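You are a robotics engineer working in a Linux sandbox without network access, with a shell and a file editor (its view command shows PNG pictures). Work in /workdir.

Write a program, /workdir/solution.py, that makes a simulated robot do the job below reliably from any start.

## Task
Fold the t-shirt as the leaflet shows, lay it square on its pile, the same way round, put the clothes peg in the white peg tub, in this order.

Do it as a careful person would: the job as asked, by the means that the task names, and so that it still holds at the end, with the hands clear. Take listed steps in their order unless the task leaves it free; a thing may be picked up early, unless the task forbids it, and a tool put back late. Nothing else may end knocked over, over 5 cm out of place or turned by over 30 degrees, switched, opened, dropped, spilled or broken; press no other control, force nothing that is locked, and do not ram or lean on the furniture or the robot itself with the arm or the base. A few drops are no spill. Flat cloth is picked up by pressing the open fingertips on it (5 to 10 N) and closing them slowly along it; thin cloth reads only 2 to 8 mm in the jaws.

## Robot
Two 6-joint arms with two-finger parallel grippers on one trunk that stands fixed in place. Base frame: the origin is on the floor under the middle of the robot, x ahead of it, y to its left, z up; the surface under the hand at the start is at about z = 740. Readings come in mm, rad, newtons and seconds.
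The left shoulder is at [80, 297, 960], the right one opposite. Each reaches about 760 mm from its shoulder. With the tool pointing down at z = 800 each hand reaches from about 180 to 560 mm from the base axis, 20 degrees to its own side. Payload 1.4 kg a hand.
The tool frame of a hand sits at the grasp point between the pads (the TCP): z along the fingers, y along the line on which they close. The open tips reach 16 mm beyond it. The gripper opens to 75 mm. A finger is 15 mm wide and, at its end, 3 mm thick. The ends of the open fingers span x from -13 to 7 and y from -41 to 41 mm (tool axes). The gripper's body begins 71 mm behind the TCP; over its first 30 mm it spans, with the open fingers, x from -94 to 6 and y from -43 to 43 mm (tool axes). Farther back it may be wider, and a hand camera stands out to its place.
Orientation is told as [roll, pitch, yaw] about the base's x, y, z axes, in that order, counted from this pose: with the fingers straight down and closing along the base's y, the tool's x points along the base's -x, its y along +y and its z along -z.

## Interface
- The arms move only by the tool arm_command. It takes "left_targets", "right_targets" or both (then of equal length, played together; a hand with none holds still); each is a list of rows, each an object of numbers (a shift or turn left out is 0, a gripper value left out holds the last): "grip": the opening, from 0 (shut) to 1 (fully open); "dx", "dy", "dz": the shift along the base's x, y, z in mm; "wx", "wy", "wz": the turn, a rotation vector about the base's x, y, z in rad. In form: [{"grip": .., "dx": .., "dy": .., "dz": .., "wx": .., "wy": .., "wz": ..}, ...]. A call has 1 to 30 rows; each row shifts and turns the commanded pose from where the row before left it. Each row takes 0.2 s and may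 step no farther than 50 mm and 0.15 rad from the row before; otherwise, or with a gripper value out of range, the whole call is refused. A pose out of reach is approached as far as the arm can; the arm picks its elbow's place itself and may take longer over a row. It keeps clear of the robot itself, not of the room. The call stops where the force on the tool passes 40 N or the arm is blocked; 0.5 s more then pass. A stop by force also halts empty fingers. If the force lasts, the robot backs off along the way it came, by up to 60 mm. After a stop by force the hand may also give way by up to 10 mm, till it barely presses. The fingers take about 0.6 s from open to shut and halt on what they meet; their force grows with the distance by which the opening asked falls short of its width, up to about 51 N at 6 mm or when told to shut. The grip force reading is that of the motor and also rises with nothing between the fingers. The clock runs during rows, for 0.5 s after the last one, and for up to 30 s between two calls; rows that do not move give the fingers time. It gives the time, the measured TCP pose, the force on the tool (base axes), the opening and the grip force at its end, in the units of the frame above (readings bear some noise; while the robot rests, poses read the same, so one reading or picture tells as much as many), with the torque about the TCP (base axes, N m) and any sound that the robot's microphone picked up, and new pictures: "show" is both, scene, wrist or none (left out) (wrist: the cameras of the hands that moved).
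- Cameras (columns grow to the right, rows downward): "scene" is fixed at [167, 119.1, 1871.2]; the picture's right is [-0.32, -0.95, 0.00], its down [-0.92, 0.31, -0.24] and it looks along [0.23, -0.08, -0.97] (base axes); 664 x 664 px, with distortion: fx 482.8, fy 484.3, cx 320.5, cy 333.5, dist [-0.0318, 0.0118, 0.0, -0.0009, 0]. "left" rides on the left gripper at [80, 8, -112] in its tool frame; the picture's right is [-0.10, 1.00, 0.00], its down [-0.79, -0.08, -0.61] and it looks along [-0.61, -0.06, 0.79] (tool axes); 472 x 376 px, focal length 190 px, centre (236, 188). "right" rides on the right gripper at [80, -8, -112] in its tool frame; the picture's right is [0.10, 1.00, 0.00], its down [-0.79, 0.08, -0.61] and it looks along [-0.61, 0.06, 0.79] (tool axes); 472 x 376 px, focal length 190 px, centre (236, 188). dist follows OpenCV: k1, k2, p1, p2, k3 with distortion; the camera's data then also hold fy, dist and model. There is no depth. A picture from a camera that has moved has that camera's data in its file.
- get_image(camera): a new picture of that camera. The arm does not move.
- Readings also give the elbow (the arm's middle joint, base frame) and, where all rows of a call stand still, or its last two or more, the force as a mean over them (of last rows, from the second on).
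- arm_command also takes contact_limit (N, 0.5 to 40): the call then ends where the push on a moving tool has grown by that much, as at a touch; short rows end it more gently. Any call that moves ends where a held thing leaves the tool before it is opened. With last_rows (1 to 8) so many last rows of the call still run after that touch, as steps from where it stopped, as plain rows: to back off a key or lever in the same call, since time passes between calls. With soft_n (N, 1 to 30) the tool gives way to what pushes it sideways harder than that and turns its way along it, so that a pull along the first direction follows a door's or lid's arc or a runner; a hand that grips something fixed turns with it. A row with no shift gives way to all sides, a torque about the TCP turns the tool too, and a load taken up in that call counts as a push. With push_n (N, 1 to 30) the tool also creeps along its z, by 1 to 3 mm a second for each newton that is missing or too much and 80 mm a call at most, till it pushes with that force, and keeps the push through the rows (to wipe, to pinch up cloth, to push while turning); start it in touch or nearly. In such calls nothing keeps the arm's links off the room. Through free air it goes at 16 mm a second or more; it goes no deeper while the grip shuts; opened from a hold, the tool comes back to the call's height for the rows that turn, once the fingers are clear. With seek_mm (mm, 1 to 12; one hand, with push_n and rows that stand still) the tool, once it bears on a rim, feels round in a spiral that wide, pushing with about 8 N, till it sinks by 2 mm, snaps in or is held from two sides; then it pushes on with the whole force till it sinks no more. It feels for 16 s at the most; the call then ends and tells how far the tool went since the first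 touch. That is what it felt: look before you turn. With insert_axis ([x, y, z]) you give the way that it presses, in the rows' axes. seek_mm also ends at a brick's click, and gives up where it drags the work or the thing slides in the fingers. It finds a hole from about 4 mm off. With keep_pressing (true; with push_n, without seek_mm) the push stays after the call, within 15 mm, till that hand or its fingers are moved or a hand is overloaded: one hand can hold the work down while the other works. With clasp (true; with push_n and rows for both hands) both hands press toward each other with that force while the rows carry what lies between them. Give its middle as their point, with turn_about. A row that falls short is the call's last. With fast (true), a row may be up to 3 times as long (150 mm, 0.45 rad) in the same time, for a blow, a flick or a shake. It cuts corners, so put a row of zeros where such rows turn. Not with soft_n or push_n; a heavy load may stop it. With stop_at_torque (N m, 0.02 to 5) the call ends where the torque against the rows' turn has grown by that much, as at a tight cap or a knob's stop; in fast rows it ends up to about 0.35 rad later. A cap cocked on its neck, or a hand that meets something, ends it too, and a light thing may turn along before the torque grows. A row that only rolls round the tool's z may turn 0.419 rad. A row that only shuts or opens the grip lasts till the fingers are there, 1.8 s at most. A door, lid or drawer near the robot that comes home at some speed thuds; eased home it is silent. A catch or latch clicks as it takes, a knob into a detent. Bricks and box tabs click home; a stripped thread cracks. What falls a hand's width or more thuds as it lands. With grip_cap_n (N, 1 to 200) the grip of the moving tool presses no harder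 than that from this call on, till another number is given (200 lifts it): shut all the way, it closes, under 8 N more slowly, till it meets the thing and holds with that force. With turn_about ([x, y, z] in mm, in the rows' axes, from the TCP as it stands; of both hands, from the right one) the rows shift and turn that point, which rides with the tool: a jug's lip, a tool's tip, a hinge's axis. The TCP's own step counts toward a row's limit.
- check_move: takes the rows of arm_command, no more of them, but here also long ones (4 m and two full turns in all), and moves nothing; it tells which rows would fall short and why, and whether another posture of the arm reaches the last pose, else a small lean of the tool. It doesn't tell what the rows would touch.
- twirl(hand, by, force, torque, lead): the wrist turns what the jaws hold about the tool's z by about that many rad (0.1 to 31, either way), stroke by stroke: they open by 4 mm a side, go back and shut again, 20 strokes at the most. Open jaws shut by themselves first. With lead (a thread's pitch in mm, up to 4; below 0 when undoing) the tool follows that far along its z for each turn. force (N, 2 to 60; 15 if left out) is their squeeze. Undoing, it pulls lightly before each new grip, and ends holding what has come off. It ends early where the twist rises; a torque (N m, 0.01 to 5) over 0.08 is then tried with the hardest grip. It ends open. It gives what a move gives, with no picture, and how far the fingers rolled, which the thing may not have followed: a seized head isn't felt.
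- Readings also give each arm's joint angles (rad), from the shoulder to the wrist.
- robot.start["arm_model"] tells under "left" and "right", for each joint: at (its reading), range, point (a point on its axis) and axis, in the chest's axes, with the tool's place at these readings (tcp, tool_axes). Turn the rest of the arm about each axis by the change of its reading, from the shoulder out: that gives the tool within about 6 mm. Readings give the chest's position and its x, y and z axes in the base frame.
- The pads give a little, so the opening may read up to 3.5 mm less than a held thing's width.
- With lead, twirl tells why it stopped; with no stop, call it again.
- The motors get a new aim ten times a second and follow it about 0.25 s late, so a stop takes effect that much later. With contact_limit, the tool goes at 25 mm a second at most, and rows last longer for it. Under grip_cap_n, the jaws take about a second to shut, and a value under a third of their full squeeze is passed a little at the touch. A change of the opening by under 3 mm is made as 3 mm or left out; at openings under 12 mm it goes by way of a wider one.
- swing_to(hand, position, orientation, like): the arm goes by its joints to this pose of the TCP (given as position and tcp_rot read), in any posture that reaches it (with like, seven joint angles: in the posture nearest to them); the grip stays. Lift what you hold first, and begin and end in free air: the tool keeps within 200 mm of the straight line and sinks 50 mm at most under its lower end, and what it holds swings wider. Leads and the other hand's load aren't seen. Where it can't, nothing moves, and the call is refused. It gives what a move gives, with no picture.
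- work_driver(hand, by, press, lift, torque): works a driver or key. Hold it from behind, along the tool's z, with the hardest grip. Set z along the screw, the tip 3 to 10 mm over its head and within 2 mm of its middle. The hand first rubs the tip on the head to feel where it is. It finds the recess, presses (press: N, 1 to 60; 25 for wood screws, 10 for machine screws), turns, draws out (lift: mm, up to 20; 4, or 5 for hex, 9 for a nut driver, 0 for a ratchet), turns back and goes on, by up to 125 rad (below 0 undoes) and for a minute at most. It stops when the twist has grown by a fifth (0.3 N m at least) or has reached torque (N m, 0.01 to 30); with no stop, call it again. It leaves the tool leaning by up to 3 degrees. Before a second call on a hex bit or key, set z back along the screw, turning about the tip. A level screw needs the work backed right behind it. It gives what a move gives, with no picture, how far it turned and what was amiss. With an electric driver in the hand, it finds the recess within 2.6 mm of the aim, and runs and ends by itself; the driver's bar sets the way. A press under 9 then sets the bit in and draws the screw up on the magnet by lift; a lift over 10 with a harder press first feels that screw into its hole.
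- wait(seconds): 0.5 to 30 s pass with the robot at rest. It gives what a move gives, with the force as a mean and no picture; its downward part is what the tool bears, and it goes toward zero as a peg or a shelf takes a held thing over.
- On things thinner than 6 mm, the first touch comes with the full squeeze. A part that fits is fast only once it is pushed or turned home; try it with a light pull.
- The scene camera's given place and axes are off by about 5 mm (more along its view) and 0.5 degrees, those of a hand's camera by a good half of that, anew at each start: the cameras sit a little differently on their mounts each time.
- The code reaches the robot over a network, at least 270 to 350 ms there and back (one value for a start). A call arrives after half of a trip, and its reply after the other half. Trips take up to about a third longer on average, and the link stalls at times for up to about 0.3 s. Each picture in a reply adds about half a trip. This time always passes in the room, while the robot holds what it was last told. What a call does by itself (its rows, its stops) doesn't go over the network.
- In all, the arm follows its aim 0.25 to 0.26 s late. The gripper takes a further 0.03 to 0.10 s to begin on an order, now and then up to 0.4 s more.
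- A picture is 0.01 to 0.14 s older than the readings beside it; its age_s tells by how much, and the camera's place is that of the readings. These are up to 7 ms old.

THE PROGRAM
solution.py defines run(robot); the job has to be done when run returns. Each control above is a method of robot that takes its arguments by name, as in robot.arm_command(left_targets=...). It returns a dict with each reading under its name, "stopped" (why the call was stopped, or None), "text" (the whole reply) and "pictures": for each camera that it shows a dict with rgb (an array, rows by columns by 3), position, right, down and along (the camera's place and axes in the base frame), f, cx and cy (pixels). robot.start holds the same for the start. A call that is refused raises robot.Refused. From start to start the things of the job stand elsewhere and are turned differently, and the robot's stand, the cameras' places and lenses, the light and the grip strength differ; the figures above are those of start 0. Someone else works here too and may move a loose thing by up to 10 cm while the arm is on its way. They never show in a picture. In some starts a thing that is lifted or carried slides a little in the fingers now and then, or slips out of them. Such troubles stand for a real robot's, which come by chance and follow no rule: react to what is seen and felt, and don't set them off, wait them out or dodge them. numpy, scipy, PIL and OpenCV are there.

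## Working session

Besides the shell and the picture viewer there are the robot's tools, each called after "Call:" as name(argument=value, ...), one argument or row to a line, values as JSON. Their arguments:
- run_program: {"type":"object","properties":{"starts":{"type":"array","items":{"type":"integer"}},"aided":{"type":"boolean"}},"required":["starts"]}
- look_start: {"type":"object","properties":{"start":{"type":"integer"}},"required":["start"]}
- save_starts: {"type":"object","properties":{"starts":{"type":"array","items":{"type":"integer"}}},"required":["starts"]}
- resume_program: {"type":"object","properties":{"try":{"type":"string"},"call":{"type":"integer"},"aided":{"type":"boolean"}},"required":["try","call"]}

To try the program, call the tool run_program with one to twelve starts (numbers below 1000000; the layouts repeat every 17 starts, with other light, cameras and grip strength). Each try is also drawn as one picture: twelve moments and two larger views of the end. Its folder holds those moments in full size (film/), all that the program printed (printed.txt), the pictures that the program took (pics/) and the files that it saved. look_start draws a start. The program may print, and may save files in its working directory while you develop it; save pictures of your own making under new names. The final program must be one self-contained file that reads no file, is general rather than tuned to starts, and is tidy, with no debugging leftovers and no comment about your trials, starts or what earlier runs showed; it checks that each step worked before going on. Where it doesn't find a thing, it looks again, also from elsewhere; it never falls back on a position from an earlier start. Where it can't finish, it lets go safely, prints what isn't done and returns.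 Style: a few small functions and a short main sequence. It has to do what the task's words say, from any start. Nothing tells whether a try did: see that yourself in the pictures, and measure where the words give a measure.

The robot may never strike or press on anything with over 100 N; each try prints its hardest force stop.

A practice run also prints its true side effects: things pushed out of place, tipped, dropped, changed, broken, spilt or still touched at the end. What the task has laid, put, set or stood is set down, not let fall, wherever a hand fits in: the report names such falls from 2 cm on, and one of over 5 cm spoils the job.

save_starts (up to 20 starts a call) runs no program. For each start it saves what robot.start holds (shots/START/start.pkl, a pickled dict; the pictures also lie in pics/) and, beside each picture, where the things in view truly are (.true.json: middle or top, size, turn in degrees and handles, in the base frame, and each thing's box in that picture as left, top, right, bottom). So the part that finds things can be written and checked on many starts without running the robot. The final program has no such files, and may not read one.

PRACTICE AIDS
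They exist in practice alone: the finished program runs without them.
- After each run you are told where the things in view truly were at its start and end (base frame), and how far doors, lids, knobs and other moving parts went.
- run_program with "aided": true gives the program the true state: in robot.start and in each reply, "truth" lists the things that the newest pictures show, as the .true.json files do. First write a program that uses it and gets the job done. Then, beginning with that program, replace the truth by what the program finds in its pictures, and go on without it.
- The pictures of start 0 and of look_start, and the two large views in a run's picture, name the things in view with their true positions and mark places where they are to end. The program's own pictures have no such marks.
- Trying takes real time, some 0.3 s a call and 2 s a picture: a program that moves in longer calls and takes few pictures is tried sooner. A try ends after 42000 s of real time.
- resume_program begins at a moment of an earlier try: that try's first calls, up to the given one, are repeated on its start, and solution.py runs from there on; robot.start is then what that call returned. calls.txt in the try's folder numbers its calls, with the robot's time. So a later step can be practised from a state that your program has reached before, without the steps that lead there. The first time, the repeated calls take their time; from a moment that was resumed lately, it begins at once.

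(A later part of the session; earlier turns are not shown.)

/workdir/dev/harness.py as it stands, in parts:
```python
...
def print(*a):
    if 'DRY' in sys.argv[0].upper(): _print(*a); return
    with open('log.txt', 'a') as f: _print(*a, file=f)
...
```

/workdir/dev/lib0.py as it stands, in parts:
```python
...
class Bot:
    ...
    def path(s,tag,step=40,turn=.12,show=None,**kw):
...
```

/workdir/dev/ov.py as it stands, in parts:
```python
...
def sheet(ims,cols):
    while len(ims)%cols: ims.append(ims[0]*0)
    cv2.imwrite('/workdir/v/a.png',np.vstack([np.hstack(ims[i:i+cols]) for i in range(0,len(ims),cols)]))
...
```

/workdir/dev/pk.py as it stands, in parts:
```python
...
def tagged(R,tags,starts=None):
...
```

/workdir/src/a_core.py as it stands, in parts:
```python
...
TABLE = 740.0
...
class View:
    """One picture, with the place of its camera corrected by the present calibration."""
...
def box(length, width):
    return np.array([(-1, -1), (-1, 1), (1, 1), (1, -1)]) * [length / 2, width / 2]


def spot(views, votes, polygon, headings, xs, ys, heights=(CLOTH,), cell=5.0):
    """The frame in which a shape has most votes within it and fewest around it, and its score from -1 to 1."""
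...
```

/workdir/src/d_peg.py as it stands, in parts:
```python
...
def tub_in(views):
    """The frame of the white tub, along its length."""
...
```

```bash
cd /workdir; cat src/c_shirt.py
```

```text
# ---------------------------------------------------------------- folding

def flip_in(body, arm, shirt, fold, lying, point, out, bite, peak, least, lift=0):
    """Pinch a point of the shirt's edge, whose part lies in the given frame, and turn it over the fold line."""
    inner, inward = point - bite * out, -arm.side * shirt.axes[1]
    place = lying.world(inner)
    end = at(shirt.world((inner[0], arm.side * (2 * fold + 8) - inner[1])), TABLE + 12 + lift)
    first, last = lying.heading + bearing(out) - arm.side * 90, shirt.heading - bearing(out) + arm.side * 90
    tilt = arm.tilt_for([end + at(30 * inward, 10)], last, least)
    start = arm.tilt_for([at(lying.world(point), height) for height in (CLOTH, CLOTH + 60)], first, max(least, tilt - 20))
    put_aside(body, *(other for other in body.arms if other is not arm))
    pinch(body, {arm: (place, out @ lying.axes, hand_axes(first, start))}, bite + 4)
    body.move({arm: arch(arm, end, hand_axes(last, max(tilt, start - 10)), peak * (abs(inner[1]) - fold))}, step=40, settle=True)
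    held = arm.holds(0.8)
    let_go(body, {arm: inward}, 25, 26 if lift else 30, 15 if lift else 12)
    return held


def find_sleeve(body, arm, shirt):
    """The frame in which the pattern's sleeve lies on the real one, which the first flip has drawn along."""
    side = arm.side
    guess = Frame(Frame(shirt.world((305, side * 225)), shirt.heading + side * 10).world((-340, -side * 245)), shirt.heading + side * 10)
    outline = outline_of(look(body, {arm: (at(shirt.world((330, side * 225)), TABLE + 170), 0, -5)}))
    return refit(guess, (SLEEVE * [1, side])[::side], outline)[0]


def fold_side(body, arm, shirt, fold):
    """Turn one side in along v = fold: first by its lower edge, then by the cuff of its sleeve."""
    mirror = np.array([1, arm.side])
    edge = (shirt, (60, 182) * mirror, (0, 1) * mirror)
    cuff = ((376, 281) - 35 * unit(32)) * mirror, unit(122) * mirror
    if not (any(flip_in(body, arm, shirt, fold, *edge, bite, 0.7, -25) for bite in (36, 40, 44))
            and any(flip_in(body, arm, shirt, fold - 3 + arm.side, find_sleeve(body, arm, shirt), *cuff, bite, 0.8, 0, 6 * (arm.side < 0))
                    for bite in (35, 39, 43))):
        raise Trouble(f'the {arm.name} side of the t-shirt could not be picked up')


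def measure_strip(body, strip, length=480):
    """The middle and size of the shirt with both sides in."""
    views = [view for u, tilt in ((-150, -12), (min(90, 520 - strip.origin[0]), -8), (-130, -16))
             for view in look_at(body, strip, u, tilt=tilt)]
    strip, size, seen = fit_box(strip, (length, WIDTH), outline_of(views, 16))
    if seen < 0.4 or abs(size[1] - WIDTH) > 35:
        raise Trouble('the sides of the t-shirt did not stay in')
    return strip, size


def fold_sides(body, shirt):
    """Sides and sleeves in; the second fold makes up for where the first has come to lie."""
    fold_side(body, body.left, shirt, WIDTH / 2 - 1)
    views = look_at(body, shirt, 90, tilt=-12) + look_at(body, shirt, 330)
    shirt, _ = refit(shirt, SHIRT[len(HALF_SHIRT) - 5:], outline_of(views))
    places, facing = outline_of(views, 12)
    across = shirt.local(places)[facing @ shirt.axes[1] > 0.8, 1]
    edge = np.median(np.r_[WIDTH / 2, across[np.abs(across - WIDTH / 2) < 35]])
    fold_side(body, body.right, shirt, np.clip(WIDTH - 1 - edge, WIDTH / 2 - 6, WIDTH / 2 + 6))
    return measure_strip(body, Frame(shirt.world((240, 0)), shirt.heading))


def make_room(body, strip, size):
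    """Slide the strip to where both hands can work at its hem."""
    hem = strip.world((-size[0] / 2, 0))
    shift = np.array([max(285 - hem[0], 0), min(10 - hem[1], -15)])
    if shift[0] < 10 and shift[1] > -25:
        return strip, size
    aims = {}
    for arm in body.arms:
        tip, heading = at(strip.world((40, arm.side * 78)), TABLE + 5), -arm.side * 35
        aims[arm] = Goal(tip, hand_axes(heading, arm.tilt_for([tip + at(shift, 0), tip + 60 * UP], heading, 20)), 0.25)
    hover(body, aims, TABLE + 18)
    body.move({arm: [aim, Goal(push=4), Goal(push=4), Goal(aim.tip + at(shift, 0), push=4), Goal(push=4),
                     Goal(aim.tip + at(shift, 15)), Goal(aim.tip + at(shift, 55))] for arm, aim in aims.items()}, step=18)
    return measure_strip(body, Frame(strip.origin + shift, strip.heading), size[0])


def pinch_end(body, end, corners, bite, lean, thickness):
    """Pinch both corners of an end, deeper each time, till the jaws hold that much cloth; tells how deep.

    The end's frame points into the cloth; corners gives each hand its v, its heading from that frame's, and its tilt.
    """
    body.travel({arm: Goal(at(end.world((50, 1.3 * v)), TABLE + 150), hand_axes(end.heading + heading, tilt))
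                 for arm, (v, heading, tilt) in corners.items()})
    empty, bites = body.arms, {}
    for more, share in (0, 1), (4, 0.7), (8, 1), (4, 0.3):
        bites.update({arm: bite + more for arm in empty})
        spots = {arm: (end.world((bites[arm], v)), -end.axes[0], hand_axes(end.heading + heading, tilt, -np.sign(heading) * share * lean))
                 for arm, (v, heading, tilt) in corners.items() if arm in empty}
        pinch(body, spots, bite + 7 + thickness / 4 + 1.5 * more, thickness)
        body.move({arm: [Goal(arm.goal.tip + 10 * UP), Goal()] for arm in empty})
        empty = [arm for arm in empty if not arm.holds(0.8 if more else 2.4)]
        if not empty:
            return bites
        let_go(body, {arm: -end.axes[0] for arm in empty}, 0, 30, 14)
    raise Trouble('the end of the t-shirt could not be picked up')


def holding(arm, frame, u, v, height, tilt, lean):
    """The goal of a hand that holds the hem at its side of a frame's middle line, with the nearer finger leaned down."""
    return Goal(at(frame.world((u, arm.side * v)), TABLE + height), hand_axes(frame.heading - arm.side * 90, tilt, arm.side * lean))


def fold_hem(body, strip, size):
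    """Hem up to the collar.  Lifting the hem draws the collar nearer, so it is looked for on the way."""
    hem, v = Frame(strip.world((-size[0] / 2, 0)), strip.heading), size[1] / 2 - 26
    tilts = {arm: 28 - arm.side * max(hem.origin[1] / 7, -12) for arm in body.arms}
    bites = pinch_end(body, hem, {arm: (arm.side * v, -arm.side * 90, tilts[arm]) for arm in body.arms}, 28, 9, 2)
    back, v = 200 - hem.origin[0], v + 7
    way = (28, 60, 7), (back + 45, 170, 8), (back, 240, 15), (back + 90, 215, 8), (back + 180, 150, 0)
    body.move({arm: [holding(arm, hem, u, v, height, tilts[arm], lean) for u, height, lean in way] for arm in body.arms},
              step=38, show='wrist', settle=True)
    outline = outline_of(body.views())
    neck, seen = max((refit(Frame(hem.world((-drawn, 0)), hem.heading), NECK, outline) for drawn in (110, 150, 190, 230, 270)),
                     key=lambda fit: fit[1])
    if seen < 0.3 or not all(arm.holds(0.8) for arm in body.arms):
        raise Trouble('the hem could not be brought up to the collar')
    top = Frame(neck.world((490, 0)), hem.heading + np.degrees(hem.local(neck.world((490, 0)))[1] / 400))
    ways = {}
    for arm, bite in bites.items():
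        lean = next((lean for lean in range(-15, 45, 5) if arm.reaches(*holding(arm, top, 35 - bite, v, 34, tilts[arm], lean)[:2])), 45)
        ways[arm] = [holding(arm, top, -bite - ahead, v, height, tilts[arm], lean) for ahead, height in ((35, 74), (0, 24))]
    body.move(ways, step=26, settle=True)
    let_go(body, {arm: top.axes[0] for arm in body.arms}, 35)
    return Frame(top.world((-120, 0)), top.heading)


# ---------------------------------------------------------------- from the table to the pile

def measure_pack(body, pack, spread=15):
    """The middle and size of the folded shirt on the table, and its outline."""
    views = []
    for u, tilt in (-70, -12), (40, -8), (-10, -12), (90, -8):
        views += look_at(body, Frame(pack.origin, 0), u, tilt=tilt)
        guess, score = spot(views, View.cloth_votes, box(240, WIDTH), pack.heading + np.arange(-spread, spread + 1, 5),
                            pack.origin[0] + [-110, 110], pack.origin[1] + [-110, 110], [TABLE + 8])
        outline = outline_of(views, 18)
        found, size, seen = fit_box(guess, (240, WIDTH), outline)
        if len(views) > 2 and score > 0.6 and seen > 0.6:
            return found, np.array([np.clip(size[0], 224, 242), size[1]])
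    raise Trouble('the folded t-shirt was not found')


def swivel(body, pack, target):
    """Press on the middle of the pack and turn it to the target, a little too far at first since it trails the hand."""
    arm = take_turn(body, pack.origin)
    angle = target.heading - pack.heading
    angle += np.sign(angle) * (22 if abs(angle) > 90 else 12)
    first = bearing(pack.origin - arm.base) - angle / 2
    start, finish = at(pack.origin, TABLE + 8), at(target.origin, TABLE + 8)
    hover(body, {arm: Goal(start, hand_axes(first, 0), 1.0)}, TABLE + 28)
    body.move({arm: [Goal(start), Goal(push=1.5), Goal(push=3)]}, step=14)
    way = [Goal(start + share * (finish - start), hand_axes(first + share * angle, 0), push=3) for share in (0.25, 0.5, 0.75, 1)]
    untwist = Goal(axes=hand_axes(first + angle - np.sign(angle) * 8, 0), push=3)
    body.move({arm: way + [untwist, Goal(finish + 12 * UP), Goal(finish + 90 * UP)]}, step=42)


def turn_round(body, pack):
    """Turn the pack on the table till its collar end is nearest, so that it lies the right way round once turned over."""
    y = min(15, pack.origin[1] + 90)
    target = Frame((365, y), -19 + y / 8)
    swivel(body, Frame(pack.origin, pack.heading - 180), target)
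    for again in True, True, False:
        pack, size = measure_pack(body, target, 45)
        if abs(pack.heading - target.heading) < 15 and np.linalg.norm(pack.origin - target.origin) < 45:
            return pack, size
        if again:
            swivel(body, pack, target)
    raise Trouble('the folded t-shirt could not be turned round')


def pile_in(views):
    pile, score = spot(views, View.cloth_votes, box(*PILE_SIZE), range(-30, 31, 5), (250, 500), (230, 640), [PILE - 8])
    return pile if score > 0.4 else None


def print_in(views, pile, u, height):
    """The frame of the chest print, four rings round a bar, on a shirt that lies at that height on the pile."""
    rings = [[(0, 0)] + [corner + radius * unit(bearing(-corner) + angle) for radius in (21.5, 17.5) for angle in range(0, 361, 15)]
             for corner in box(53, 55)]
    shape, (x, y) = np.vstack(rings + [(0, 0), box(26, 20)[[0, 1, 2, 3, 0]]]), pile.world((u, 0))
    found, score = spot(views, View.print_votes, shape, pile.heading + np.arange(-18, 19, 2), (x - 50, x + 50), (y - 45, y + 45), [height], 1.5)
    return found if score > 0.27 else None


def over_pile(body, pile, top):
    """Two pictures of the pile from the left hand."""
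    put_aside(body, body.right)
    return [view for u in (-45, 75) for view in look(body, {body.left: (at(pile.world((u, 0)), top + 215), 0, -8)})]


def find_pile(body):
    """The frame of the pile's top, with u toward the collar: its outline gives the heading, the print on it the place."""
    for places, tolerance in ([(290, 400), (300, 300)], 12), ([(300, 510), (400, 400), (240, 380)], 25):
        pile = search(body, 'the pile', pile_in, places)
        views = over_pile(body, pile, PILE)
        pile, size, _ = fit_box(pile, PILE_SIZE, outline_of(views, 6, PILE - 12))
        printed = print_in(views[:1], pile, PILE_PRINT[0], PILE)
        if printed is not None and np.abs(np.r_[size - PILE_SIZE, pile.local(printed.origin) - PILE_PRINT]).max() < tolerance + 3:
            return Frame(Frame(printed.origin, pile.heading + 1).world(-PILE_PRINT), pile.heading + 1)
    raise Trouble('no pile with its collars away from the robot was found')


def offsets(views, pile):
    """By its print: how far beyond its place the shirt lies, how far its collar is to the left, and how it is turned."""
    printed = print_in(views, pile, -10, PILE + 26)
    if printed is None:
        return None
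    (u, v), angle = pile.local(printed.origin), printed.heading - pile.heading
    return u - LAID_PRINT, v + 90 * np.radians(angle) + 3, angle


def stretched(arm, tip, heading, tilt, lean):
    """The goal at a place, with the hand turned toward the line of the arm no more than its reach needs.

    High up the hand leans, which only bends the cloth in its jaws; low down there is room for a tilt alone.
    """
    line, high = bearing(tip[:2] - arm.base), np.clip((tip[2] - PILE - 20) / 140, 0, 1)
    wanted = np.array([heading, tilt, lean])
    utmost = (1 - high) * np.array([line, 72, lean]) + high * np.array([heading, line - heading + 90, -100])
    for share in np.linspace(0, 1, 16):
        goal = Goal(tip, hand_axes(*wanted + share ** np.array([3, 2, 1]) * (utmost - wanted)))
        if arm.reaches(*goal[:2], 0.7):
            break
    return goal


def carrying(arm, frame, v, middle, lean, skew=(0, 0)):
    """The goal of a hand that holds the pack, v beside the middle between the hands; skew is the left hand's lead in u and z."""
    u, aside, height = middle + arm.side * np.array([skew[0] / 2, v, skew[1] / 2])
    tip = at(frame.world((u, aside)), height)
    across = arm.side * tip[1] < -130                      # a hand far over on the other side cannot turn back so far
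    return stretched(arm, tip, 90 + (max(frame.heading, 0) if across else frame.heading), FOLD_TILT[arm.name], lean)


def carry(body, frame, v, steps, **options):
    body.move({arm: [carrying(arm, frame, v, *step) for step in steps] for arm in body.arms}, **options)
    if not all(arm.holds(0.8) for arm in body.arms):
        raise Trouble('the t-shirt slipped out of the fingers')


def lift_pack(body, pack, size):
    """Lift the pack by the corners of its fold; tells half the distance between the hands, and the length that hangs."""
    fold, v = Frame(pack.world((size[0] / 2, 0)), pack.heading + 180), size[1] / 2 - 18
    bites = pinch_end(body, fold, {arm: (-arm.side * v, -90, FOLD_TILT[arm.name]) for arm in body.arms}, BITE, 0, 24)
    span = size[0] - np.mean(list(bites.values()))
    way = (8, TABLE + 50, 0), (40, TABLE + 130, -5), (85, TABLE + 205, -20), (95, PILE + span + 42, -35)
    carry(body, pack, v + 4, [((span - size[0] / 2 - back, 0, height), lean) for back, height, lean in way])
    return v + 4, span


def way_down(body, pile, v, span, farther, lift):
    """Steps from hanging over the pile's far edge to lying on it all but for the fold.  Lifting the left hand swings the collar left."""
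    for short in range(0, 41, 2):                          # the far edge may be beyond the right hand
        over, aside = (119 + OVER + farther, 0) + short * unit(208)
        if body.right.reaches(*carrying(body.right, pile, v, (over, aside, PILE + span + 12), -35)[:2], 0.46):
            break
    near, hang = 119 + farther - span, HANG + lift + (12 * (short > 0) - aside) / 1.2
    return [((over + back * (near - over), (1 - back) * aside, PILE + up * span), 41 * back - 35, (-back * (5 + lift / 2), (1 - back) * hang))
            for back, up in ((0.02, 1.21), (0, 1.02), (0.06, 0.88), (0.38, 0.67), (0.68, 0.455), (0.88, 0.26))]


def lay_on_pile(body, pile, v, span):
    """Lay the hanging pack on the pile from the far edge on, which turns it over; it is taken up again if it lands askew."""
    farther, lift = 0, SPOIL
    for tolerance in *STRICT, None:
        way = way_down(body, pile, v, span, farther, lift)
        carry(body, pile, v, way[:1], settle=True)
        carry(body, pile, v, way[1:], step=30, settle=True, show='wrist')
        beyond, aside, angle = offsets([view for view in body.views() if view.arm is body.left], pile) or (15, 0, 0)
        if tolerance is None or max(-beyond, abs(aside)) < tolerance:
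            break
        carry(body, pile, v, way[-2::-1], step=30)
        farther, lift = farther + max(8 - beyond, 0), np.clip(lift - aside / 1.3, -30, 30)
    skew = np.clip(1.4 * angle - 5, -14, 6), 0
    u = pile.local((body.left.tip + body.right.tip) / 2)[0] - SLACK - max(beyond, 0)
    u += max(NEAREST + 6 - pile.world((u - skew[0] / 2, -v))[0], 0)
    for back, height in (0.3 * (way[-1][0][0] - u), 28), (0, 14):
        carry(body, pile, v, [((u + back, 0, PILE + height), 6, skew)], step=12, settle=True)
    room = {body.left: body.left.tip[0] - NEAREST + 12, body.right: body.right.tip[0] - NEAREST}
    let_go(body, {arm: -pile.axes[0] * np.clip(room[arm] / 43, 0, 1) for arm in body.arms}, 30, 26, 24)
```

```bash
cd /workdir; cat src/d_peg.py src/e_main.py; cat dev/pk.py; cat dev/build.py; ls dev runs
```

```text
# ---------------------------------------------------------------- the peg

def peg_in(views, height=TABLE + 9):
    """The frame of the peg, along its length: a slim red patch that is not part of an orange one."""
    xs, ys = np.arange(150, 700, 1.5), np.arange(-600, 660, 1.5)
    for view in views:
        red, fiery = (np.uint8(view.sample(mask, grid(xs, ys, height)) > 0.5) for mask in (view.red(), view.fiery()))
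        count, labels = cv2.connectedComponents(cv2.dilate(red, np.ones((7, 7), np.uint8)))
        for label in range(1, count):
            rows, columns = np.nonzero(red * (labels == label))
            if len(rows) > max(150, 0.77 * fiery[labels == label].sum()):
                places = np.c_[xs[rows], ys[columns]]
                peg = Frame(places.mean(0), bearing(np.linalg.eigh(np.cov(places.T))[1][:, 1]))
                low, high = np.percentile(peg.local(places), [1, 99], axis=0)
                if 42 < high[0] - low[0] < 100 and 10 < high[1] - low[1] < 42:
                    return Frame(peg.world(((low[0] + high[0]) / 2, 0)), peg.heading)
    return None


def tub_in(views):
    """The frame of the white tub, along its length."""
    shape, heights = box(125, 85), [TABLE + 4, TABLE + 31]
    tub, _ = spot(views, View.white_votes, shape, range(0, 180, 10), (250, 690), (100, 650), heights)
    tub, score = spot(views, View.white_votes, shape, tub.heading + np.arange(-9, 10, 3),
                      tub.origin[0] + np.array([-12, 12]), tub.origin[1] + np.array([-12, 12]), heights, 2.0)
    return tub if score > 0.52 else None


def white_around(view, peg):
    """Whether the peg lies within the tub, which then shows on all its sides."""
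    corners = box(96, 42)
    sides = peg.world(np.linspace(corners, np.roll(corners, 1, 0), 20))
    return view.sample(view.white(), np.dstack([sides, np.full(sides.shape[:2], TABLE + 9)])).mean(0).min() > 0.45


def pose_along(arm, thing, height):
    """The goal over a thing with the jaws across its length, leaning no more than the arm needs to reach it."""
    outward = bearing(thing.origin - arm.base)
    off = (thing.heading - outward + 90) % 180 - 90
    sideways = abs(off) > 40
    for slope in range(0, 41, 3):
        axes = hand_axes(outward + off, slope * (not sideways), -np.sign(off) * slope * sideways)
        if all(arm.reaches(at(thing.origin, height + above), axes) for above in (0, 60)):
            break
    return Goal(at(thing.origin, height), axes)


def pick_peg(body, peg):
    """Grip the peg with the nearer hand; tells that hand, or None if the peg is not in it."""
    arm = take_turn(body, peg.origin)
    aim = pose_along(arm, peg, TABLE + 5)
    body.travel({arm: Goal(aim.tip + 110 * UP, aim.axes, 0.65)}, show='wrist', settle=True)
    for height, show in (45, 'wrist'), (16, 'none'):
        peg = peg_in(body.views())
        if peg is None or np.linalg.norm(peg.origin - aim.tip[:2]) > 25:
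            return None
        aim = pose_along(arm, peg, TABLE + 5)
        body.move({arm: [Goal(aim.tip + (height + 12) * UP, aim.axes), Goal(aim.tip + height * UP)]}, step=20, show=show, settle=True)
    body.move({arm: [aim]}, step=8, settle=True)
    body.move({arm: [Goal(grip=0.0), Goal(), Goal(), Goal()]}, grip_cap_n=25)
    body.move({arm: [Goal(aim.tip + 50 * UP)]}, step=20)
    if arm.holds(8):
        return arm
    body.move({arm: [Goal(grip=0.65), Goal(aim.tip + 110 * UP)]})
    return None


def set_down(body, arm, aim):
    """Lower the peg till it rests, let go and back off."""
    hover(body, {arm: Goal(aim.tip, aim.axes, 0.0)}, aim.tip[2] - 4)
    body.move({arm: [aim, Goal(push=1.0), Goal(push=1.0)]}, step=8)
    body.move({arm: [Goal(None, None, (arm.width + 14) / 75), Goal(), Goal(aim.tip - 45 * aim.axes[:, 2]), Goal(aim.tip + 110 * UP)]}, step=20)


def find_tub(body):
    """The tub's frame, from close by if what the hand holds does not hide it."""
    tub = search(body, 'the peg tub', tub_in, [(420, 390), (440, 270), (400, 510), (330, 380), (440, 150)])
    close = tub_in(look_down(body, short_of(body, tub.origin), 225))
    return tub if close is None else close


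def tub_below(view, tub):
    """Whether white shows where the tub should be, and hardly any table."""
    places = grid(np.arange(-50, 51.0, 3), np.arange(-33, 34.0, 3), TABLE + 20)
    places[..., :2] = tub.world(places[..., :2])
    white, table = ((view.sample(mask, places) > 0.5).sum() for mask in (view.white(), view.wood() & ~view.white()))
    return white > 60 and white > 4 * table


def put_in_tub(body, tub):
    """Set the peg down in the tub, once a look from right above shows the tub in its place; tells that place."""
    arm = body.left
    for _ in range(3):
        aim = pose_along(arm, tub, TABLE + 8)
        body.travel({arm: Goal(aim.tip + 90 * UP, aim.axes)}, show='wrist', settle=True)
        if not arm.holds(8):
            return tub
        if tub_below(body.views()[0], tub):
            set_down(body, arm, aim)
            return tub
        tub = find_tub(body)
    raise Trouble('the peg tub does not stay in its place')


def stow_peg(body):
    """Put the peg in the tub, looking for it anew after each move.  The right hand sets it down where the left can take it."""
    places = [(340, -260), (320, -60), (300, -400), (320, 120), (450, 380), (480, -200), (480, 40), (280, 280)]
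    tub = find_tub(body)
    for _ in range(8):
        peg = search(body, 'the clothes peg', peg_in, places)
        view = body.views()[0]
        if white_around(view, peg) or (np.all(np.abs(tub.local(peg.origin)) < (35, 28)) and tub_below(view, tub)):
            return
        arm = pick_peg(body, peg)
        if arm is body.right:
            set_down(body, arm, pose_along(arm, Frame(HANDOVER, 0), TABLE + 5))
        elif arm is body.left:
            tub = put_in_tub(body, tub)
        places.insert(0, short_of(body, (arm or body.nearer(peg.origin)).tip[:2]))
    raise Trouble('the clothes peg could not be put in the tub')


# ---------------------------------------------------------------- the job

def check_laid(body, pile):
    """Look at the pile again, and tell if the shirt does not lie square on it."""
    views = over_pile(body, pile, PILE + 20)
    found = offsets(views[:1], pile) or offsets(views[1:], pile)
    if found is None:
        raise Trouble('the t-shirt does not lie face up on its pile')
    if np.abs(found[:2]).max() > 22:
        print('Not done: the t-shirt lies on its pile, but not square.')


def finish(body):
    """Set down whatever the hands still hold, let go, and take them clear."""
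    for arm in body.arms:
        if arm.holds(12):
            set_down(body, arm, pose_along(arm, Frame(HANDOVER, 0), TABLE + 5))
    full = [arm for arm in body.arms if arm.grip == 0]
    if full:
        body.move({arm: [Goal(at(arm.tip, (PILE if arm.tip[1] > 180 else TABLE) + 30))] for arm in full}, step=25)
        body.move({arm: [Goal(grip=0.5), Goal(), Goal(arm.tip + 80 * UP)] for arm in full})
    put_aside(body, *body.arms)


def run(robot):
    body = Body(robot)
    left_to_do = ['fold the t-shirt', 'lay it on its pile', 'put the peg in the tub']
    try:
        strip, size = fold_sides(body, survey(body))
        pack, _ = measure_pack(body, fold_hem(body, *make_room(body, strip, size)))
        left_to_do.pop(0)
        pack, size = turn_round(body, pack)
        pile = find_pile(body)
        lay_on_pile(body, pile, *lift_pack(body, pack, size))
        check_laid(body, pile)
        left_to_do.pop(0)
        stow_peg(body)
    except (Trouble, robot.Refused) as trouble:
        print(f'Not done: {", ".join(left_to_do)} ({trouble}).')
    finish(body)
"collect tagged views of run 020"
import sys;sys.path.insert(0,'/workdir/dev')
from off import *
def tagged(R,tags,starts=None):
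    for d in dirs(R,starts):
        L=load(d);cv=conv(d,L);T={};s=int(d.split('start')[-1])
        for k,e in enumerate(L):
            for t in e['rep'].get('truth',[]):
                if 'clothes' in t['name']: T['peg']=Frame(cv(t['centre']),t['yaw'])
                if 'peg tub' in t['name']: T['tub']=Frame(cv(t.get('centre') or t['top']),t['yaw'])
            if e.get('notes',{}).get('tag') in tags: yield s,k,e['notes']['tag'],body_at(d,e).views(),dict(T)
"build.py [experiment] : writes solution.py from src (+ harness + experiment)"
import sys,glob,pickle,os
s=''.join(open(f).read() for f in sorted(glob.glob('/workdir/src/[a-z]_*.py')))
if len(sys.argv)>1:
    s+=open('/workdir/dev/harness.py').read()
    cams={int(os.path.basename(d)):[round(float(x),1) for x in pickle.load(open(d+'/start.pkl','rb'))['pictures']['scene']['position']] for d in glob.glob('/workdir/shots/*')}
    s+=f'CAMS = {{k: np.array(v) for k, v in {cams}.items()}}\n'+''.join(open(f'/workdir/dev/{a}.py').read() for a in sys.argv[1:])
open('/workdir/solution.py','w').write(s)
dev:
a_core_r012.py
air.py
air2.py
b_cloth_r012.py
bl.py
bl2.py
build.py
cal.pkl
dr.sh
dry.py
e1.py
e2.py
ed.py
fit0.py
fit1.py
fit2.py
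fit3.py
fit4.py
fit5.py
flt.awk
fr2.py
fric.py
h2.py
harness.py
hl.py
hp.py
hq.py
k5.py
k6.py
kin.py
ld.py
lg.py
lib0.py
lib4.py
lp.py
moved.py
off.py
ov.py
ov2.py
pk.py
pr.py
pr2.py
pv.py
pw.py
q1.py
raw.py
seq.py
sheet.py
sq.py
src_r018
st.py
sv.py
t.py
tab.py
tcal.py
tr.py
util.py
wp.py
x1.py
x2.py
x3.py
x4.py
x5.py
x6.py
x7.py
x8.py
x9.py

runs:
002_start4
003_start1
004_start0
004_start1
004_start2
004_start4
005_start0
005_start1
005_start10
005_start11
005_start12
005_start2
005_start3
005_start5
005_start6
005_start7
005_start8
005_start9
006_start0
006_start1
006_start10
006_start11
006_start12
006_start2
006_start3
006_start5
006_start6
006_start7
006_start8
006_start9
007_start0
007_start1
007_start10
007_start11
007_start12
007_start2
007_start3
007_start5
007_start6
007_start7
007_start8
007_start9
008_start0
009_start11
010_start1
010_start12
010_start15
010_start3
010_start6
011_start6
012_start0
012_start1
012_start10
012_start11
012_start12
012_start2
012_start3
012_start5
012_start6
012_start7
012_start8
012_start9
013_start0
013_start1
013_start10
013_start2
013_start3
013_start5
013_start6
013_start9
014_start0
014_start1
014_start10
014_start12
014_start2
014_start3
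014_start4
014_start5
014_start6
014_start7
014_start8
014_start9
015_start1
015_start12
015_start14
015_start2
015_start3
015_start5
015_start6
015_start8
016_start0
016_start1
016_start12
016_start14
016_start2
016_start3
016_start4
016_start5
016_start6
016_start7
016_start8
016_start9
018_start20
018_start22
018_start23
018_start26
018_start27
018_start28
018_start30
018_start31
018_start32
018_start33
018_start37
018_start40
019_start18
019_start20
019_start22
019_start23
019_start24
019_start26
019_start28
019_start29
019_start30
019_start31
019_start32
019_start36
020_start18
020_start22
020_start29
020_start30
020_start36
020_start40
020_start51
020_start54
020_start58
020_start62
020_start65
020_start67
```

```bash
cd /workdir; cat dev/harness.py; echo ------; cat dev/h2.py; echo -----; cat dev/x8.py; echo ----; cat dev/x9.py; echo ----; cat dev/off.py dev/ed.py dev/dr.sh
```

```text
# ================================================================ DEV HARNESS
import pickle, time, sys
np.set_printoptions(precision=1, suppress=True, linewidth=170)
LOG = []
_print = print
def print(*a):
    if 'DRY' in sys.argv[0].upper(): _print(*a); return
    with open('log.txt', 'a') as f: _print(*a, file=f)
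_move = Body.move
def _logged(self, ways, step=36.0, show='none', settle=False, **options):
    who = getattr(_logged, 'who', None) or sys._getframe(1).f_code.co_name
    ok = _move(self, ways, step, show, settle, **options)
    r = self.reply
    LOG.append(dict(who=who, ok=ok, t=r['t'], T=time.time(), moved=[a.name for a in ways],
                    arms={a.name: dict(q=a.q, order=a.order, aim=a.aim, lag=a.lag, slack=a.slack, tip=a.tip, axes=a.axes, goal=tuple(a.goal), error=a.error) for a in self.arms},
                    scene_error=self.scene_error, rep={k: v for k, v in r.items() if k != 'pictures'},
                    pics={c: {k: v for k, v in p.items() if k != 'rgb'} for c, p in r['pictures'].items()}))
    for a in ways:
        print(f"{len(LOG):3d} {who[:9]:9s} t={r['t']:.1f} T={time.time()%1e5:.0f} {a.name[0]} tip", a.tip, 'miss', a.tip - a.goal.tip, 'F', r[a.name + '_contact_force'], 'w', a.width, a.squeeze, '' if ok else 'NOT OK')
    odd = [l for l in r['text'].split('\n') if any(w in l for w in ('stopped', 'reach', 'leant', 'sound', 'struck', 'thud'))]
    if odd: print('    !!', ' | '.join(odd)[:400])
    pickle.dump(LOG, open('log.pkl', 'wb'))
    return ok
Body.move = _logged
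def note(k, v):
    LOG[-1].setdefault('notes', {})[k] = v; pickle.dump(LOG, open('log.pkl', 'wb'))
def true_shirt(reply):
    return ([t for t in reply.get('truth', []) if 'club' in t['name']] or [t for e in LOG[::-1] for t in e['rep'].get('truth', []) if 'club' in t['name']] or [None])[0]
def which(robot):
    p = np.array(robot.start['pictures']['scene']['position'])
    return min(CAMS, key=lambda k: np.abs(CAMS[k] - p).sum())
def stage(body, frame, u0, u1, w=104):
    if type(body.robot).__name__ == 'Fake':
        body.robot.paint([frame.world([(u0, -w), (u1, -w), (u1, w), (u0, w)])])
        true_shirt(body.robot.start)['neck'] = list(frame.world((u1, 0)))
------
def wrap(name, after=None, before=None):
    f = globals()[name]
    def g(*a, **k):
        if before: before(*a, **k)
        r = f(*a, **k)
        if after: after(r, *a, **k)
        return r
    globals()[name] = g
def truth_of(body, word):
    for rep in [e['rep'] for e in LOG[::-1]] + [body.robot.start]:
        t = [t for t in rep.get('truth', []) if word in t['name']]
        if t: return max(t, key=lambda t: (t.get('centre') or t['top'])[2])
def tell(body):
    t = true_shirt(body.reply)
    if t: print('   truth', [np.array(t[k]).astype(int).tolist() for k in ('corners', 'top_z', 'neck', 'own_corners') if k in t])
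FAKE = lambda body: type(body.robot).__name__ == 'Fake'
def _survey(shirt, body):
    global CONV, BODY, SHIRT0
    SHIRT0 = shirt; BODY = body; t0 = true_shirt(body.robot.start); print('shirt', shirt.origin, shirt.heading); note('shirt0', (shirt.origin, shirt.heading))
    if t0: T = Frame((t0['own_corners'][0][0], t0['neck'][1]), 0); CONV = lambda p: shirt.world(T.local(p))
wrap('survey', _survey)
def _found(word):
    def f(r, views, *a):
        t = truth_of(BODY, word)
        print('   see', word, r and (r.origin, round(r.heading, 1)), 'true', t and (CONV(t.get('centre') or t['top']), t['yaw']))
    return f
wrap('peg_in', _found('clothes')); wrap('tub_in', _found('peg tub')); wrap('pile_in', _found('folded'))
def _pile(r, body):
    t = truth_of(body, 'folded'); print('   pile', r.origin, round(r.heading, 1), 'true', t and (CONV(t['centre']), t['yaw'] + 90)); note('pilefit', (r.origin, r.heading, None))
wrap('find_pile', _pile)
def _off(r, *a): print('   offsets', r and np.array(r)); note('offsets', r)
wrap('offsets', _off)
wrap('fit_box', lambda r, *a: print('     box', r[0].origin, round(r[0].heading, 1), r[1], r[2]))
def _strip(r, body, *a): print('   strip', r[0].origin, round(r[0].heading, 1), r[1]); note('strip', (r[0].origin, r[0].heading, r[1]))
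wrap('measure_strip', _strip)
def _pack(r, body, *a): print('   pack', r[0].origin, round(r[0].heading, 1), r[1]); note('pack', (r[0].origin, r[0].heading, r[1])); tell(body)
wrap('measure_pack', _pack)
wrap('tub_below', lambda r, *a: print('   tub_below', r)); wrap('white_around', lambda r, *a: print('   white_around', r))
_spot = spot
def spot(*a, **k):
    r = _spot(*a, **k); print('     spot', a[1].__name__, r[0].origin, r[0].heading, round(r[1], 2)); return r
PILES = {0: (339, 411, 2), 1: (363, 326, 14), 2: (323, 381, -10), 3: (375, 496, -2), 4: (363, 389, 7), 5: (316, 416, -3), 6: (309, 500, 2), 7: (374, 308, 1), 8: (383, 349, 2),
         9: (369, 339, 6), 10: (319, 402, 4), 11: (378, 400, 2), 12: (360, 295, 8), 13: (378, 459, -2), 14: (333, 454, 9), 15: (316, 404, -7), 16: (359, 338, 7)}
WATCH = set()
_inner = Body.move
def _watched(self, ways, step=36.0, show='none', settle=False, **options):
    who = sys._getframe(1).f_code.co_name
    if show == 'none' and who in WATCH: show = 'both'
    _logged.who = who
    return _inner(self, ways, step, show, settle, **options)
Body.move = _watched
def on_pile(body, pile, tag):
    put_aside(body, body.right)
    body.travel({body.left: Goal(np.array([330., 60, 1000]), hand_axes(-45, 0), 1.0)}, 950, show='scene', settle=True)
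    t = truth_of(body, 'folded'); true = Frame(CONV(t['centre']), t['yaw'] + 90 + SHIRT0.heading) if t and t['centre'][2] > 760 else pile
    note('pile', (true.origin, true.heading)); note('tag', tag); s = true_shirt(body.reply)
    if 'corners' in s:
        c = true.local([CONV(p) for p in s['corners']]); print('   on pile', tag, 'middle', c.mean(0), 'corners', c.round().ravel(), 'top', s['top_z'], 'neck', true.local(CONV(s['neck'])), 'fit', true.local(pile.origin))
    else: print('   on pile', s)
-----
VAR = {26: dict(SPOIL=-15), 18: dict(SPOIL=20), 22: dict(STRICT=(0, 13))}
def run(robot):
    n = which(robot); globals().update(VAR.get(n, {})); print('variant', n, VAR.get(n))
    body = Body(robot); shirt = survey(body)
    if FAKE(body):
        wrap('measure_strip', before=lambda b, s, *a: stage(b, s, -242, 242, 98))
        wrap('measure_pack', before=lambda b, s, *a: stage(b, s, -118, 118, 98))
    try:
        strip, size = fold_sides(body, shirt)
        strip, size = make_room(body, strip, size)
        if FAKE(body): body.robot.paint([Frame(strip.world((-242 - 188, 0)), 0).world(np.r_[NECK, [(250, -100), (250, 100)]])])
        pack = fold_hem(body, strip, size)
        pack, size = measure_pack(body, pack)
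        pack, size = turn_round(body, pack)
        pile = find_pile(body)
        WATCH.update({'carry', 'let_go'})
        lay_on_pile(body, pile, *lift_pack(body, pack, size))
        WATCH.clear()
        if FAKE(body): body.robot.paint([])
        try: check_laid(body, pile)
        except Trouble as t: print('not done', t)
        on_pile(body, pile, 'laid')
    except Trouble as t:
        print('not done', t); finish(body)
    try: stow_peg(body)
    except Trouble as t: print('not done', t)
    finish(body)
----
def tagged(tag): note('tag', tag)
def true_frame(word):
    t = truth_of(BODY, word); return Frame(CONV(t.get('centre') or t['top']), t['yaw'])
def heap(body, arm, place, to, thickness):
    pinch(body, {arm: (place + [0, 30], np.array([0, -1.0]), hand_axes(0, 0))}, 66, thickness)
    body.move({arm: [Goal(at(place, TABLE + 300))]}, step=44)
    body.move({arm: [Goal(at(to, TABLE + 300)), Goal(at(to, TABLE + 70)), Goal(grip=1.0), Goal(), Goal(at(to, TABLE + 200))]}, step=44)
def grab(body, arm, peg):
    aim = pose_along(arm, peg, TABLE + 5)
    body.travel({arm: Goal(aim.tip + 110 * UP, aim.axes, 0.65)}, show='wrist', settle=True); tagged('peg110'); peg_in(body.views())
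    body.move({arm: [Goal(aim.tip + 57 * UP, aim.axes), Goal(aim.tip + 45 * UP)]}, step=20, show='wrist', settle=True); tagged('peg45'); peg_in(body.views())
    body.move({arm: [Goal(aim.tip + 16 * UP)]}, step=20, settle=True)
    body.move({arm: [aim, Goal(), Goal(grip=0.0), Goal(), Goal(), Goal()]}, step=8, grip_cap_n=25)
    body.move({arm: [Goal(aim.tip + 50 * UP)]}, step=20)
def run(robot):
    body = Body(robot); shirt = survey(body)
    put_aside(body, body.left)
    heap(body, body.right, shirt.world((250, 0)), np.array([400.0, 0]), 2)
    for u, tilt in (-70, -12), (40, -8):
        look_at(body, Frame((400, 0), 0), u, tilt=tilt); tagged('pack')
    put_aside(body, body.left)
    heap(body, body.right, np.array([400.0, 0]), np.array([330.0, -540]), 20)
    for place in (290, 400), (420, 390), (440, 270), (400, 510), (440, 150):
        tub_in(look_down(body, np.array(place, float))); tagged('tub')
    tub = true_frame('peg tub')
    tub_in(look_down(body, short_of(body, tub.origin), 225)); tagged('tub')
    peg_in(look_down(body, np.array([340.0, -260]))); tagged('peg')
    grab(body, body.right, true_frame('clothes'))
    set_down(body, body.right, pose_along(body.right, Frame(HANDOVER, 0), TABLE + 5))
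    peg_in(look_down(body, short_of(body, np.array(HANDOVER, float)))); tagged('peg')
    grab(body, body.left, true_frame('clothes'))
    for place in Frame((560, 130), 90), tub:
        aim = pose_along(body.left, place, TABLE + 8)
        body.travel({body.left: Goal(aim.tip + 90 * UP, aim.axes)}, show='wrist', settle=True); tagged('below' if place is tub else 'bare'); tub_below(body.views()[0], place)
    body.move({body.left: [Goal(aim.tip + 20 * UP), aim, Goal(), Goal(grip=0.42), Goal(), Goal(aim.tip - 45 * aim.axes[:, 2]), Goal(aim.tip + 110 * UP)]}, step=20)
    peg_in(look_down(body, short_of(body, tub.origin))); tagged('intub')
----
"offline namespace with the whole program"
import sys,glob;sys.path.insert(0,'/workdir/dev')
exec(''.join(open(f).read() for f in sorted(glob.glob('/workdir/src/[a-z]_*.py'))))
import pickle,util
from ov import load,dirs,top,sheet
np.set_printoptions(precision=1,suppress=True,linewidth=170)
class Rb:pass
def body_at(d,e,last=None):
    i=int(d.split('start')[-1]);r=Rb();r.start=util.start(i if glob.glob(f'/workdir/shots/{i}') else i%17);b=Body(r);last=last or e
    for a in b.arms:a.error=last['arms'][a.name]['error'];a.read(e['rep'])
    b.scene_error=last['scene_error']
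    b.reply=dict(e['rep'],pictures={c:dict(p,rgb=cv2.imread(p['file'])[:,:,::-1]) for c,p in e['pics'].items()})
    return b
def conv(d,L):
    i=int(d.split('start')[-1])%17;t0=util.truth(i)['blue club t-shirt'];sh=Frame(*[e['notes']['shirt0'] for e in L if 'shirt0' in e.get('notes',{})][0])
    T=Frame((t0['own_corners'][0][0],t0['neck'][1]),0);return lambda p:sh.world(T.local(p))
def sub(f,a,b):
    s=open(f).read(); assert s.count(a)==1,(f,a,s.count(a)); open(f,'w').write(s.replace(a,b))
def cut(f,a,z,b):
    s=open(f).read(); i=s.index(a); j=s.index(z,i) if z else len(s); open(f,'w').write(s[:i]+b+s[j:])
#!/bin/bash
python /workdir/dev/dry.py "$@" 2>&1 | awk '/==|!!!|short|   q|REFUSED|Error|Trace|pack|strip|File|not done/{print;next} {split($0,a,"miss \\[");split(a[2],b,"]");n=split(b[1],c," ");m=0;for(i=1;i<=n;i++){v=c[i]<0?-c[i]:c[i];if(v>m)m=v}; if(m>6&&$2!="pinch"&&$2!="scoop"&&$2!="shove")print}' | cut -c1-170
```

```bash
cd /workdir; cat > /tmp/a.py <<'E'
import sys;sys.path.insert(0,'/workdir/dev')
from pk import *
ims=[]
for s,k,tag,views,T in tagged('020',['tub']):
    v=views[0]
    r=tub_in(views)
    shape, heights = box(125, 85), [TABLE + 4, TABLE + 31]
    t,sc=spot(views, View.white_votes, shape, range(0, 180, 10), (250, 690), (100, 650), heights)
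    print(s,k,t.origin,t.heading,round(sc,2),'ok' if r else '--','true',T['tub'].origin,round(T['tub'].heading), 'err',np.linalg.norm(t.origin-T['tub'].origin).round())
E
python /tmp/a.py; cat dev/ov.py | head -40
```

```text
18 22 [440. 170.] 10 0.56 ok true [592.5 281.8] -90 err 189.0
18 23 [495. 190.] 20 0.57 ok true [592.5 281.8] -90 err 134.0
18 24 [590. 285.] 90 0.6 ok true [592.5 281.8] -90 err 4.0
18 25 [625. 295.] 170 0.57 ok true [592.5 281.8] -90 err 35.0
18 26 [590. 285.] 90 0.64 ok true [592.5 281.8] -90 err 4.0
18 27 [590. 285.] 90 0.62 ok true [592.5 281.8] -90 err 4.0
22 24 [545. 440.] 60 0.65 ok true [549.5 440. ] -118 err 4.0
22 25 [550. 435.] 60 0.69 ok true [549.5 440. ] -118 err 5.0
22 26 [555. 450.] 60 0.7 ok true [549.5 440. ] -118 err 11.0
22 27 [550. 435.] 60 0.74 ok true [549.5 440. ] -118 err 5.0
22 28 [560. 460.] 60 0.62 ok true [549.5 440. ] -118 err 23.0
22 29 [550. 435.] 60 0.69 ok true [549.5 440. ] -118 err 5.0
29 22 [480. 125.] 130 0.42 -- true [602.4 260.8] -87 err 183.0
29 23 [595. 260.] 90 0.6 ok true [602.4 260.8] -87 err 7.0
29 24 [595. 265.] 90 0.67 ok true [602.4 260.8] -87 err 8.0
29 25 [610. 280.] 0 0.57 ok true [602.4 260.8] -87 err 21.0
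29 26 [600. 265.] 90 0.58 ok true [602.4 260.8] -87 err 5.0
29 27 [595. 260.] 90 0.68 ok true [602.4 260.8] -87 err 7.0
30 24 [600. 415.] 90 0.66 ok true [590.9 417.1] -88 err 9.0
30 25 [585. 415.] 90 0.69 ok true [590.9 417.1] -88 err 6.0
30 26 [585. 420.] 90 0.68 ok true [590.9 417.1] -88 err 7.0
30 27 [585. 410.] 90 0.6 ok true [590.9 417.1] -88 err 9.0
30 28 [585. 420.] 90 0.58 ok true [590.9 417.1] -88 err 7.0
30 29 [590. 415.] 90 0.68 ok true [590.9 417.1] -88 err 2.0
36 22 [570. 405.] 120 0.57 ok true [564.8 404.9] -66 err 5.0
36 23 [570. 405.] 120 0.6 ok true [564.8 404.9] -66 err 5.0
36 24 [565. 410.] 110 0.63 ok true [564.8 404.9] -66 err 5.0
36 25 [570. 405.] 120 0.72 ok true [564.8 404.9] -66 err 5.0
36 26 [565. 410.] 110 0.61 ok true [564.8 404.9] -66 err 5.0
36 27 [570. 405.] 120 0.67 ok true [564.8 404.9] -66 err 5.0
40 24 [520. 500.] 70 0.6 ok true [527.1 502.4] -107 err 8.0
40 25 [525. 495.] 70 0.75 ok true [527.1 502.4] -107 err 8.0
40 26 [525. 505.] 70 0.79 ok true [527.1 502.4] -107 err 3.0
40 27 [525. 500.] 70 0.65 ok true [527.1 502.4] -107 err 3.0
40 28 [685. 290.] 90 0.36 -- true [527.1 502.4] -107 err 265.0
40 29 [525. 500.] 70 0.67 ok true [527.1 502.4] -107 err 3.0
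51 24 [565. 400.] 80 0.62 ok true [569.9 399.1] -105 err 5.0
51 25 [570. 395.] 80 0.69 ok true [569.9 399.1] -105 err 4.0
51 26 [570. 405.] 70 0.75 ok true [569.9 399.1] -105 err 6.0
51 27 [480. 295.] 70 0.56 ok true [569.9 399.1] -105 err 138.0
51 28 [570. 400.] 70 0.76 ok true [569.9 399.1] -105 err 1.0
51 29 [570. 400.] 70 0.7 ok true [569.9 399.1] -105 err 1.0
54 25 [655. 450.] 100 0.67 ok true [630.7 450.5] -82 err 24.0
54 26 [625. 445.] 90 0.6 ok true [630.7 450.5] -82 err 8.0
54 27 [625. 455.] 90 0.64 ok true [630.7 450.5] -82 err 7.0
54 28 [630. 445.] 100 0.56 ok true [630.7 450.5] -82 err 6.0
54 29 [625. 455.] 90 0.54 ok true [630.7 450.5] -82 err 7.0
54 30 [625. 450.] 90 0.71 ok true [630.7 450.5] -82 err 6.0
58 26 [425. 155.] 0 0.56 ok true [596.3 291. ] -93 err 219.0
58 27 [505. 180.] 50 0.57 ok true [596.3 291. ] -93 err 144.0
58 28 [605. 295.] 90 0.54 ok true [596.3 291. ] -93 err 10.0
58 29 [525. 175.] 150 0.54 ok true [596.3 291. ] -93 err 136.0
58 30 [605. 300.] 90 0.56 ok true [596.3 291. ] -93 err 13.0
58 31 [605. 290.] 90 0.59 ok true [596.3 291. ] -93 err 9.0
62 26 [580. 370.] 90 0.63 ok true [579.1 366.2] -90 err 4.0
62 27 [575. 365.] 90 0.7 ok true [579.1 366.2] -90 err 4.0
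62 28 [575. 370.] 90 0.59 ok true [579.1 366.2] -90 err 6.0
62 29 [575. 365.] 90 0.57 ok true [579.1 366.2] -90 err 4.0
62 30 [575. 375.] 90 0.51 ok true [579.1 366.2] -90 err 10.0
62 31 [575. 365.] 90 0.68 ok true [579.1 366.2] -90 err 4.0
65 23 [540. 520.] 90 0.43 -- true [546.2 517.7] -87 err 7.0
65 24 [545. 515.] 90 0.59 ok true [546.2 517.7] -87 err 3.0
65 25 [550. 520.] 90 0.76 ok true [546.2 517.7] -87 err 4.0
65 26 [550. 515.] 90 0.76 ok true [546.2 517.7] -87 err 5.0
65 27 [685. 280.] 110 0.36 -- true [546.2 517.7] -87 err 275.0
65 28 [550. 515.] 90 0.76 ok true [546.2 517.7] -87 err 5.0
67 22 [570. 335.] 110 0.33 -- true [577.3 337.6] -78 err 8.0
67 23 [570. 335.] 90 0.61 ok true [577.3 337.6] -78 err 8.0
67 24 [575. 340.] 110 0.64 ok true [577.3 337.6] -78 err 3.0
67 25 [570. 335.] 100 0.63 ok true [577.3 337.6] -78 err 8.0
67 26 [575. 340.] 100 0.64 ok true [577.3 337.6] -78 err 3.0
67 27 [570. 335.] 100 0.63 ok true [577.3 337.6] -78 err 8.0
"ov.py RUN step cols scale [starts]: top-down scene views in the shirt frame, for each start of a round; step = index among scene pictures of parked arms"
import sys,glob,pickle,cv2,numpy as np
sys.path.insert(0,'/workdir/src');sys.path.insert(0,'/workdir/dev')
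from a_core import *
import util
class Rb:pass
def load(d):
    L=pickle.load(open(d+'/log.pkl','rb'));files={c:sorted(glob.glob(f'{d}/pics/*_{c}.png')) for c in('scene','left','right')}
    for c in files:
        need=sum(c in e['pics'] for e in L);k=len(files[c])-need
        for e in L:
            if c in e['pics']: e['pics'][c]['file']=files[c][k] if 0<=k<len(files[c]) else None;k+=1
    return L
def body_at(d,e,last=None):
    i=int(d.split('start')[-1]);r=Rb();r.start=util.start(i if glob.glob(f'/workdir/shots/{i}') else i%17);b=Body(r);last=last or e
    for a in b.arms:a.error=last['arms'][a.name]['error'];a.read(e['rep'])
    b.scene_error=last['scene_error']
    b.reply=dict(e['rep'],pictures={c:dict(p,rgb=cv2.imread(p['file'])[:,:,::-1]) for c,p in e['pics'].items()})
    return b
def top(view,fr,us,vs,s,z=746,raw=None):
    g=grid(np.arange(us[1],us[0],-1/s),np.arange(vs[1],vs[0],-1/s),z);g[...,:2]=fr.world(g[...,:2])
    im=view.sample(view.rgb if raw is None else raw,g)[:,:,::-1]
    return np.clip((np.clip(im,0,255)/255)**.8*290,0,255).astype('u1').copy()
def sheet(ims,cols):
    while len(ims)%cols: ims.append(ims[0]*0)
    cv2.imwrite('/workdir/v/a.png',np.vstack([np.hstack(ims[i:i+cols]) for i in range(0,len(ims),cols)]))
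def dirs(run,starts=None):
    ds=sorted(glob.glob(f'/workdir/runs/{run}*start*'),key=lambda d:(d.split('/')[-1][:3],int(d.split('start')[-1])))
    return [d for d in ds if starts is None or int(d.split('start')[-1]) in starts]
if __name__=='__main__':
    run,steps,cols,s=sys.argv[1],[int(x) for x in sys.argv[2].split(',')],int(sys.argv[3]),float(sys.argv[4]);ims=[]
    vs=eval(sys.argv[6]) if len(sys.argv)>6 else (-220,220)
    for d in dirs(run,eval(sys.argv[5]) if len(sys.argv)>5 else None):
        L=load(d);E=[e for e in L if 'shirt' in e.get('notes',{})];fr=Frame(*E[0]['notes']['shirt'])
        for k in steps:
            e=E[min(k,len(E)-1)];b=body_at(d,e);v=[v for v in b.views() if v.arm is None][0]
            im=top(v,fr,(-30,520),vs,s,raw=b.reply['pictures']['scene']['rgb'])
            for y in(-104,104):
                for u in range(0,500,20):cv2.circle(im,(int((vs[1]-y)*s),int((520-u)*s)),1,(0,0,255),-1)
            cv2.putText(im,d.split('start')[-1]+':'+str(k),(3,18),0,.6,(0,0,255),2);ims.append(im)
```

```bash
cd /workdir; cat > /tmp/a.py <<'E'
import sys;sys.path.insert(0,'/workdir/dev')
from pk import *
ims=[]
want={(18,22),(18,23),(18,25),(58,26),(58,29),(51,27),(22,28),(54,25),(29,25)}
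for s,k,tag,views,T in tagged('020',['tub']):
    if (s,k) not in want: continue
    v=views[0]
    im=np.clip(v.rgb[:,:,::-1],0,255).astype('u1').copy()
    cv2.putText(im,f'{s}:{k}',(3,18),0,.6,(0,0,255),2)
    ims.append(im)
sheet(ims,3)
E
python /tmp/a.py
```

```text
(no output)
```

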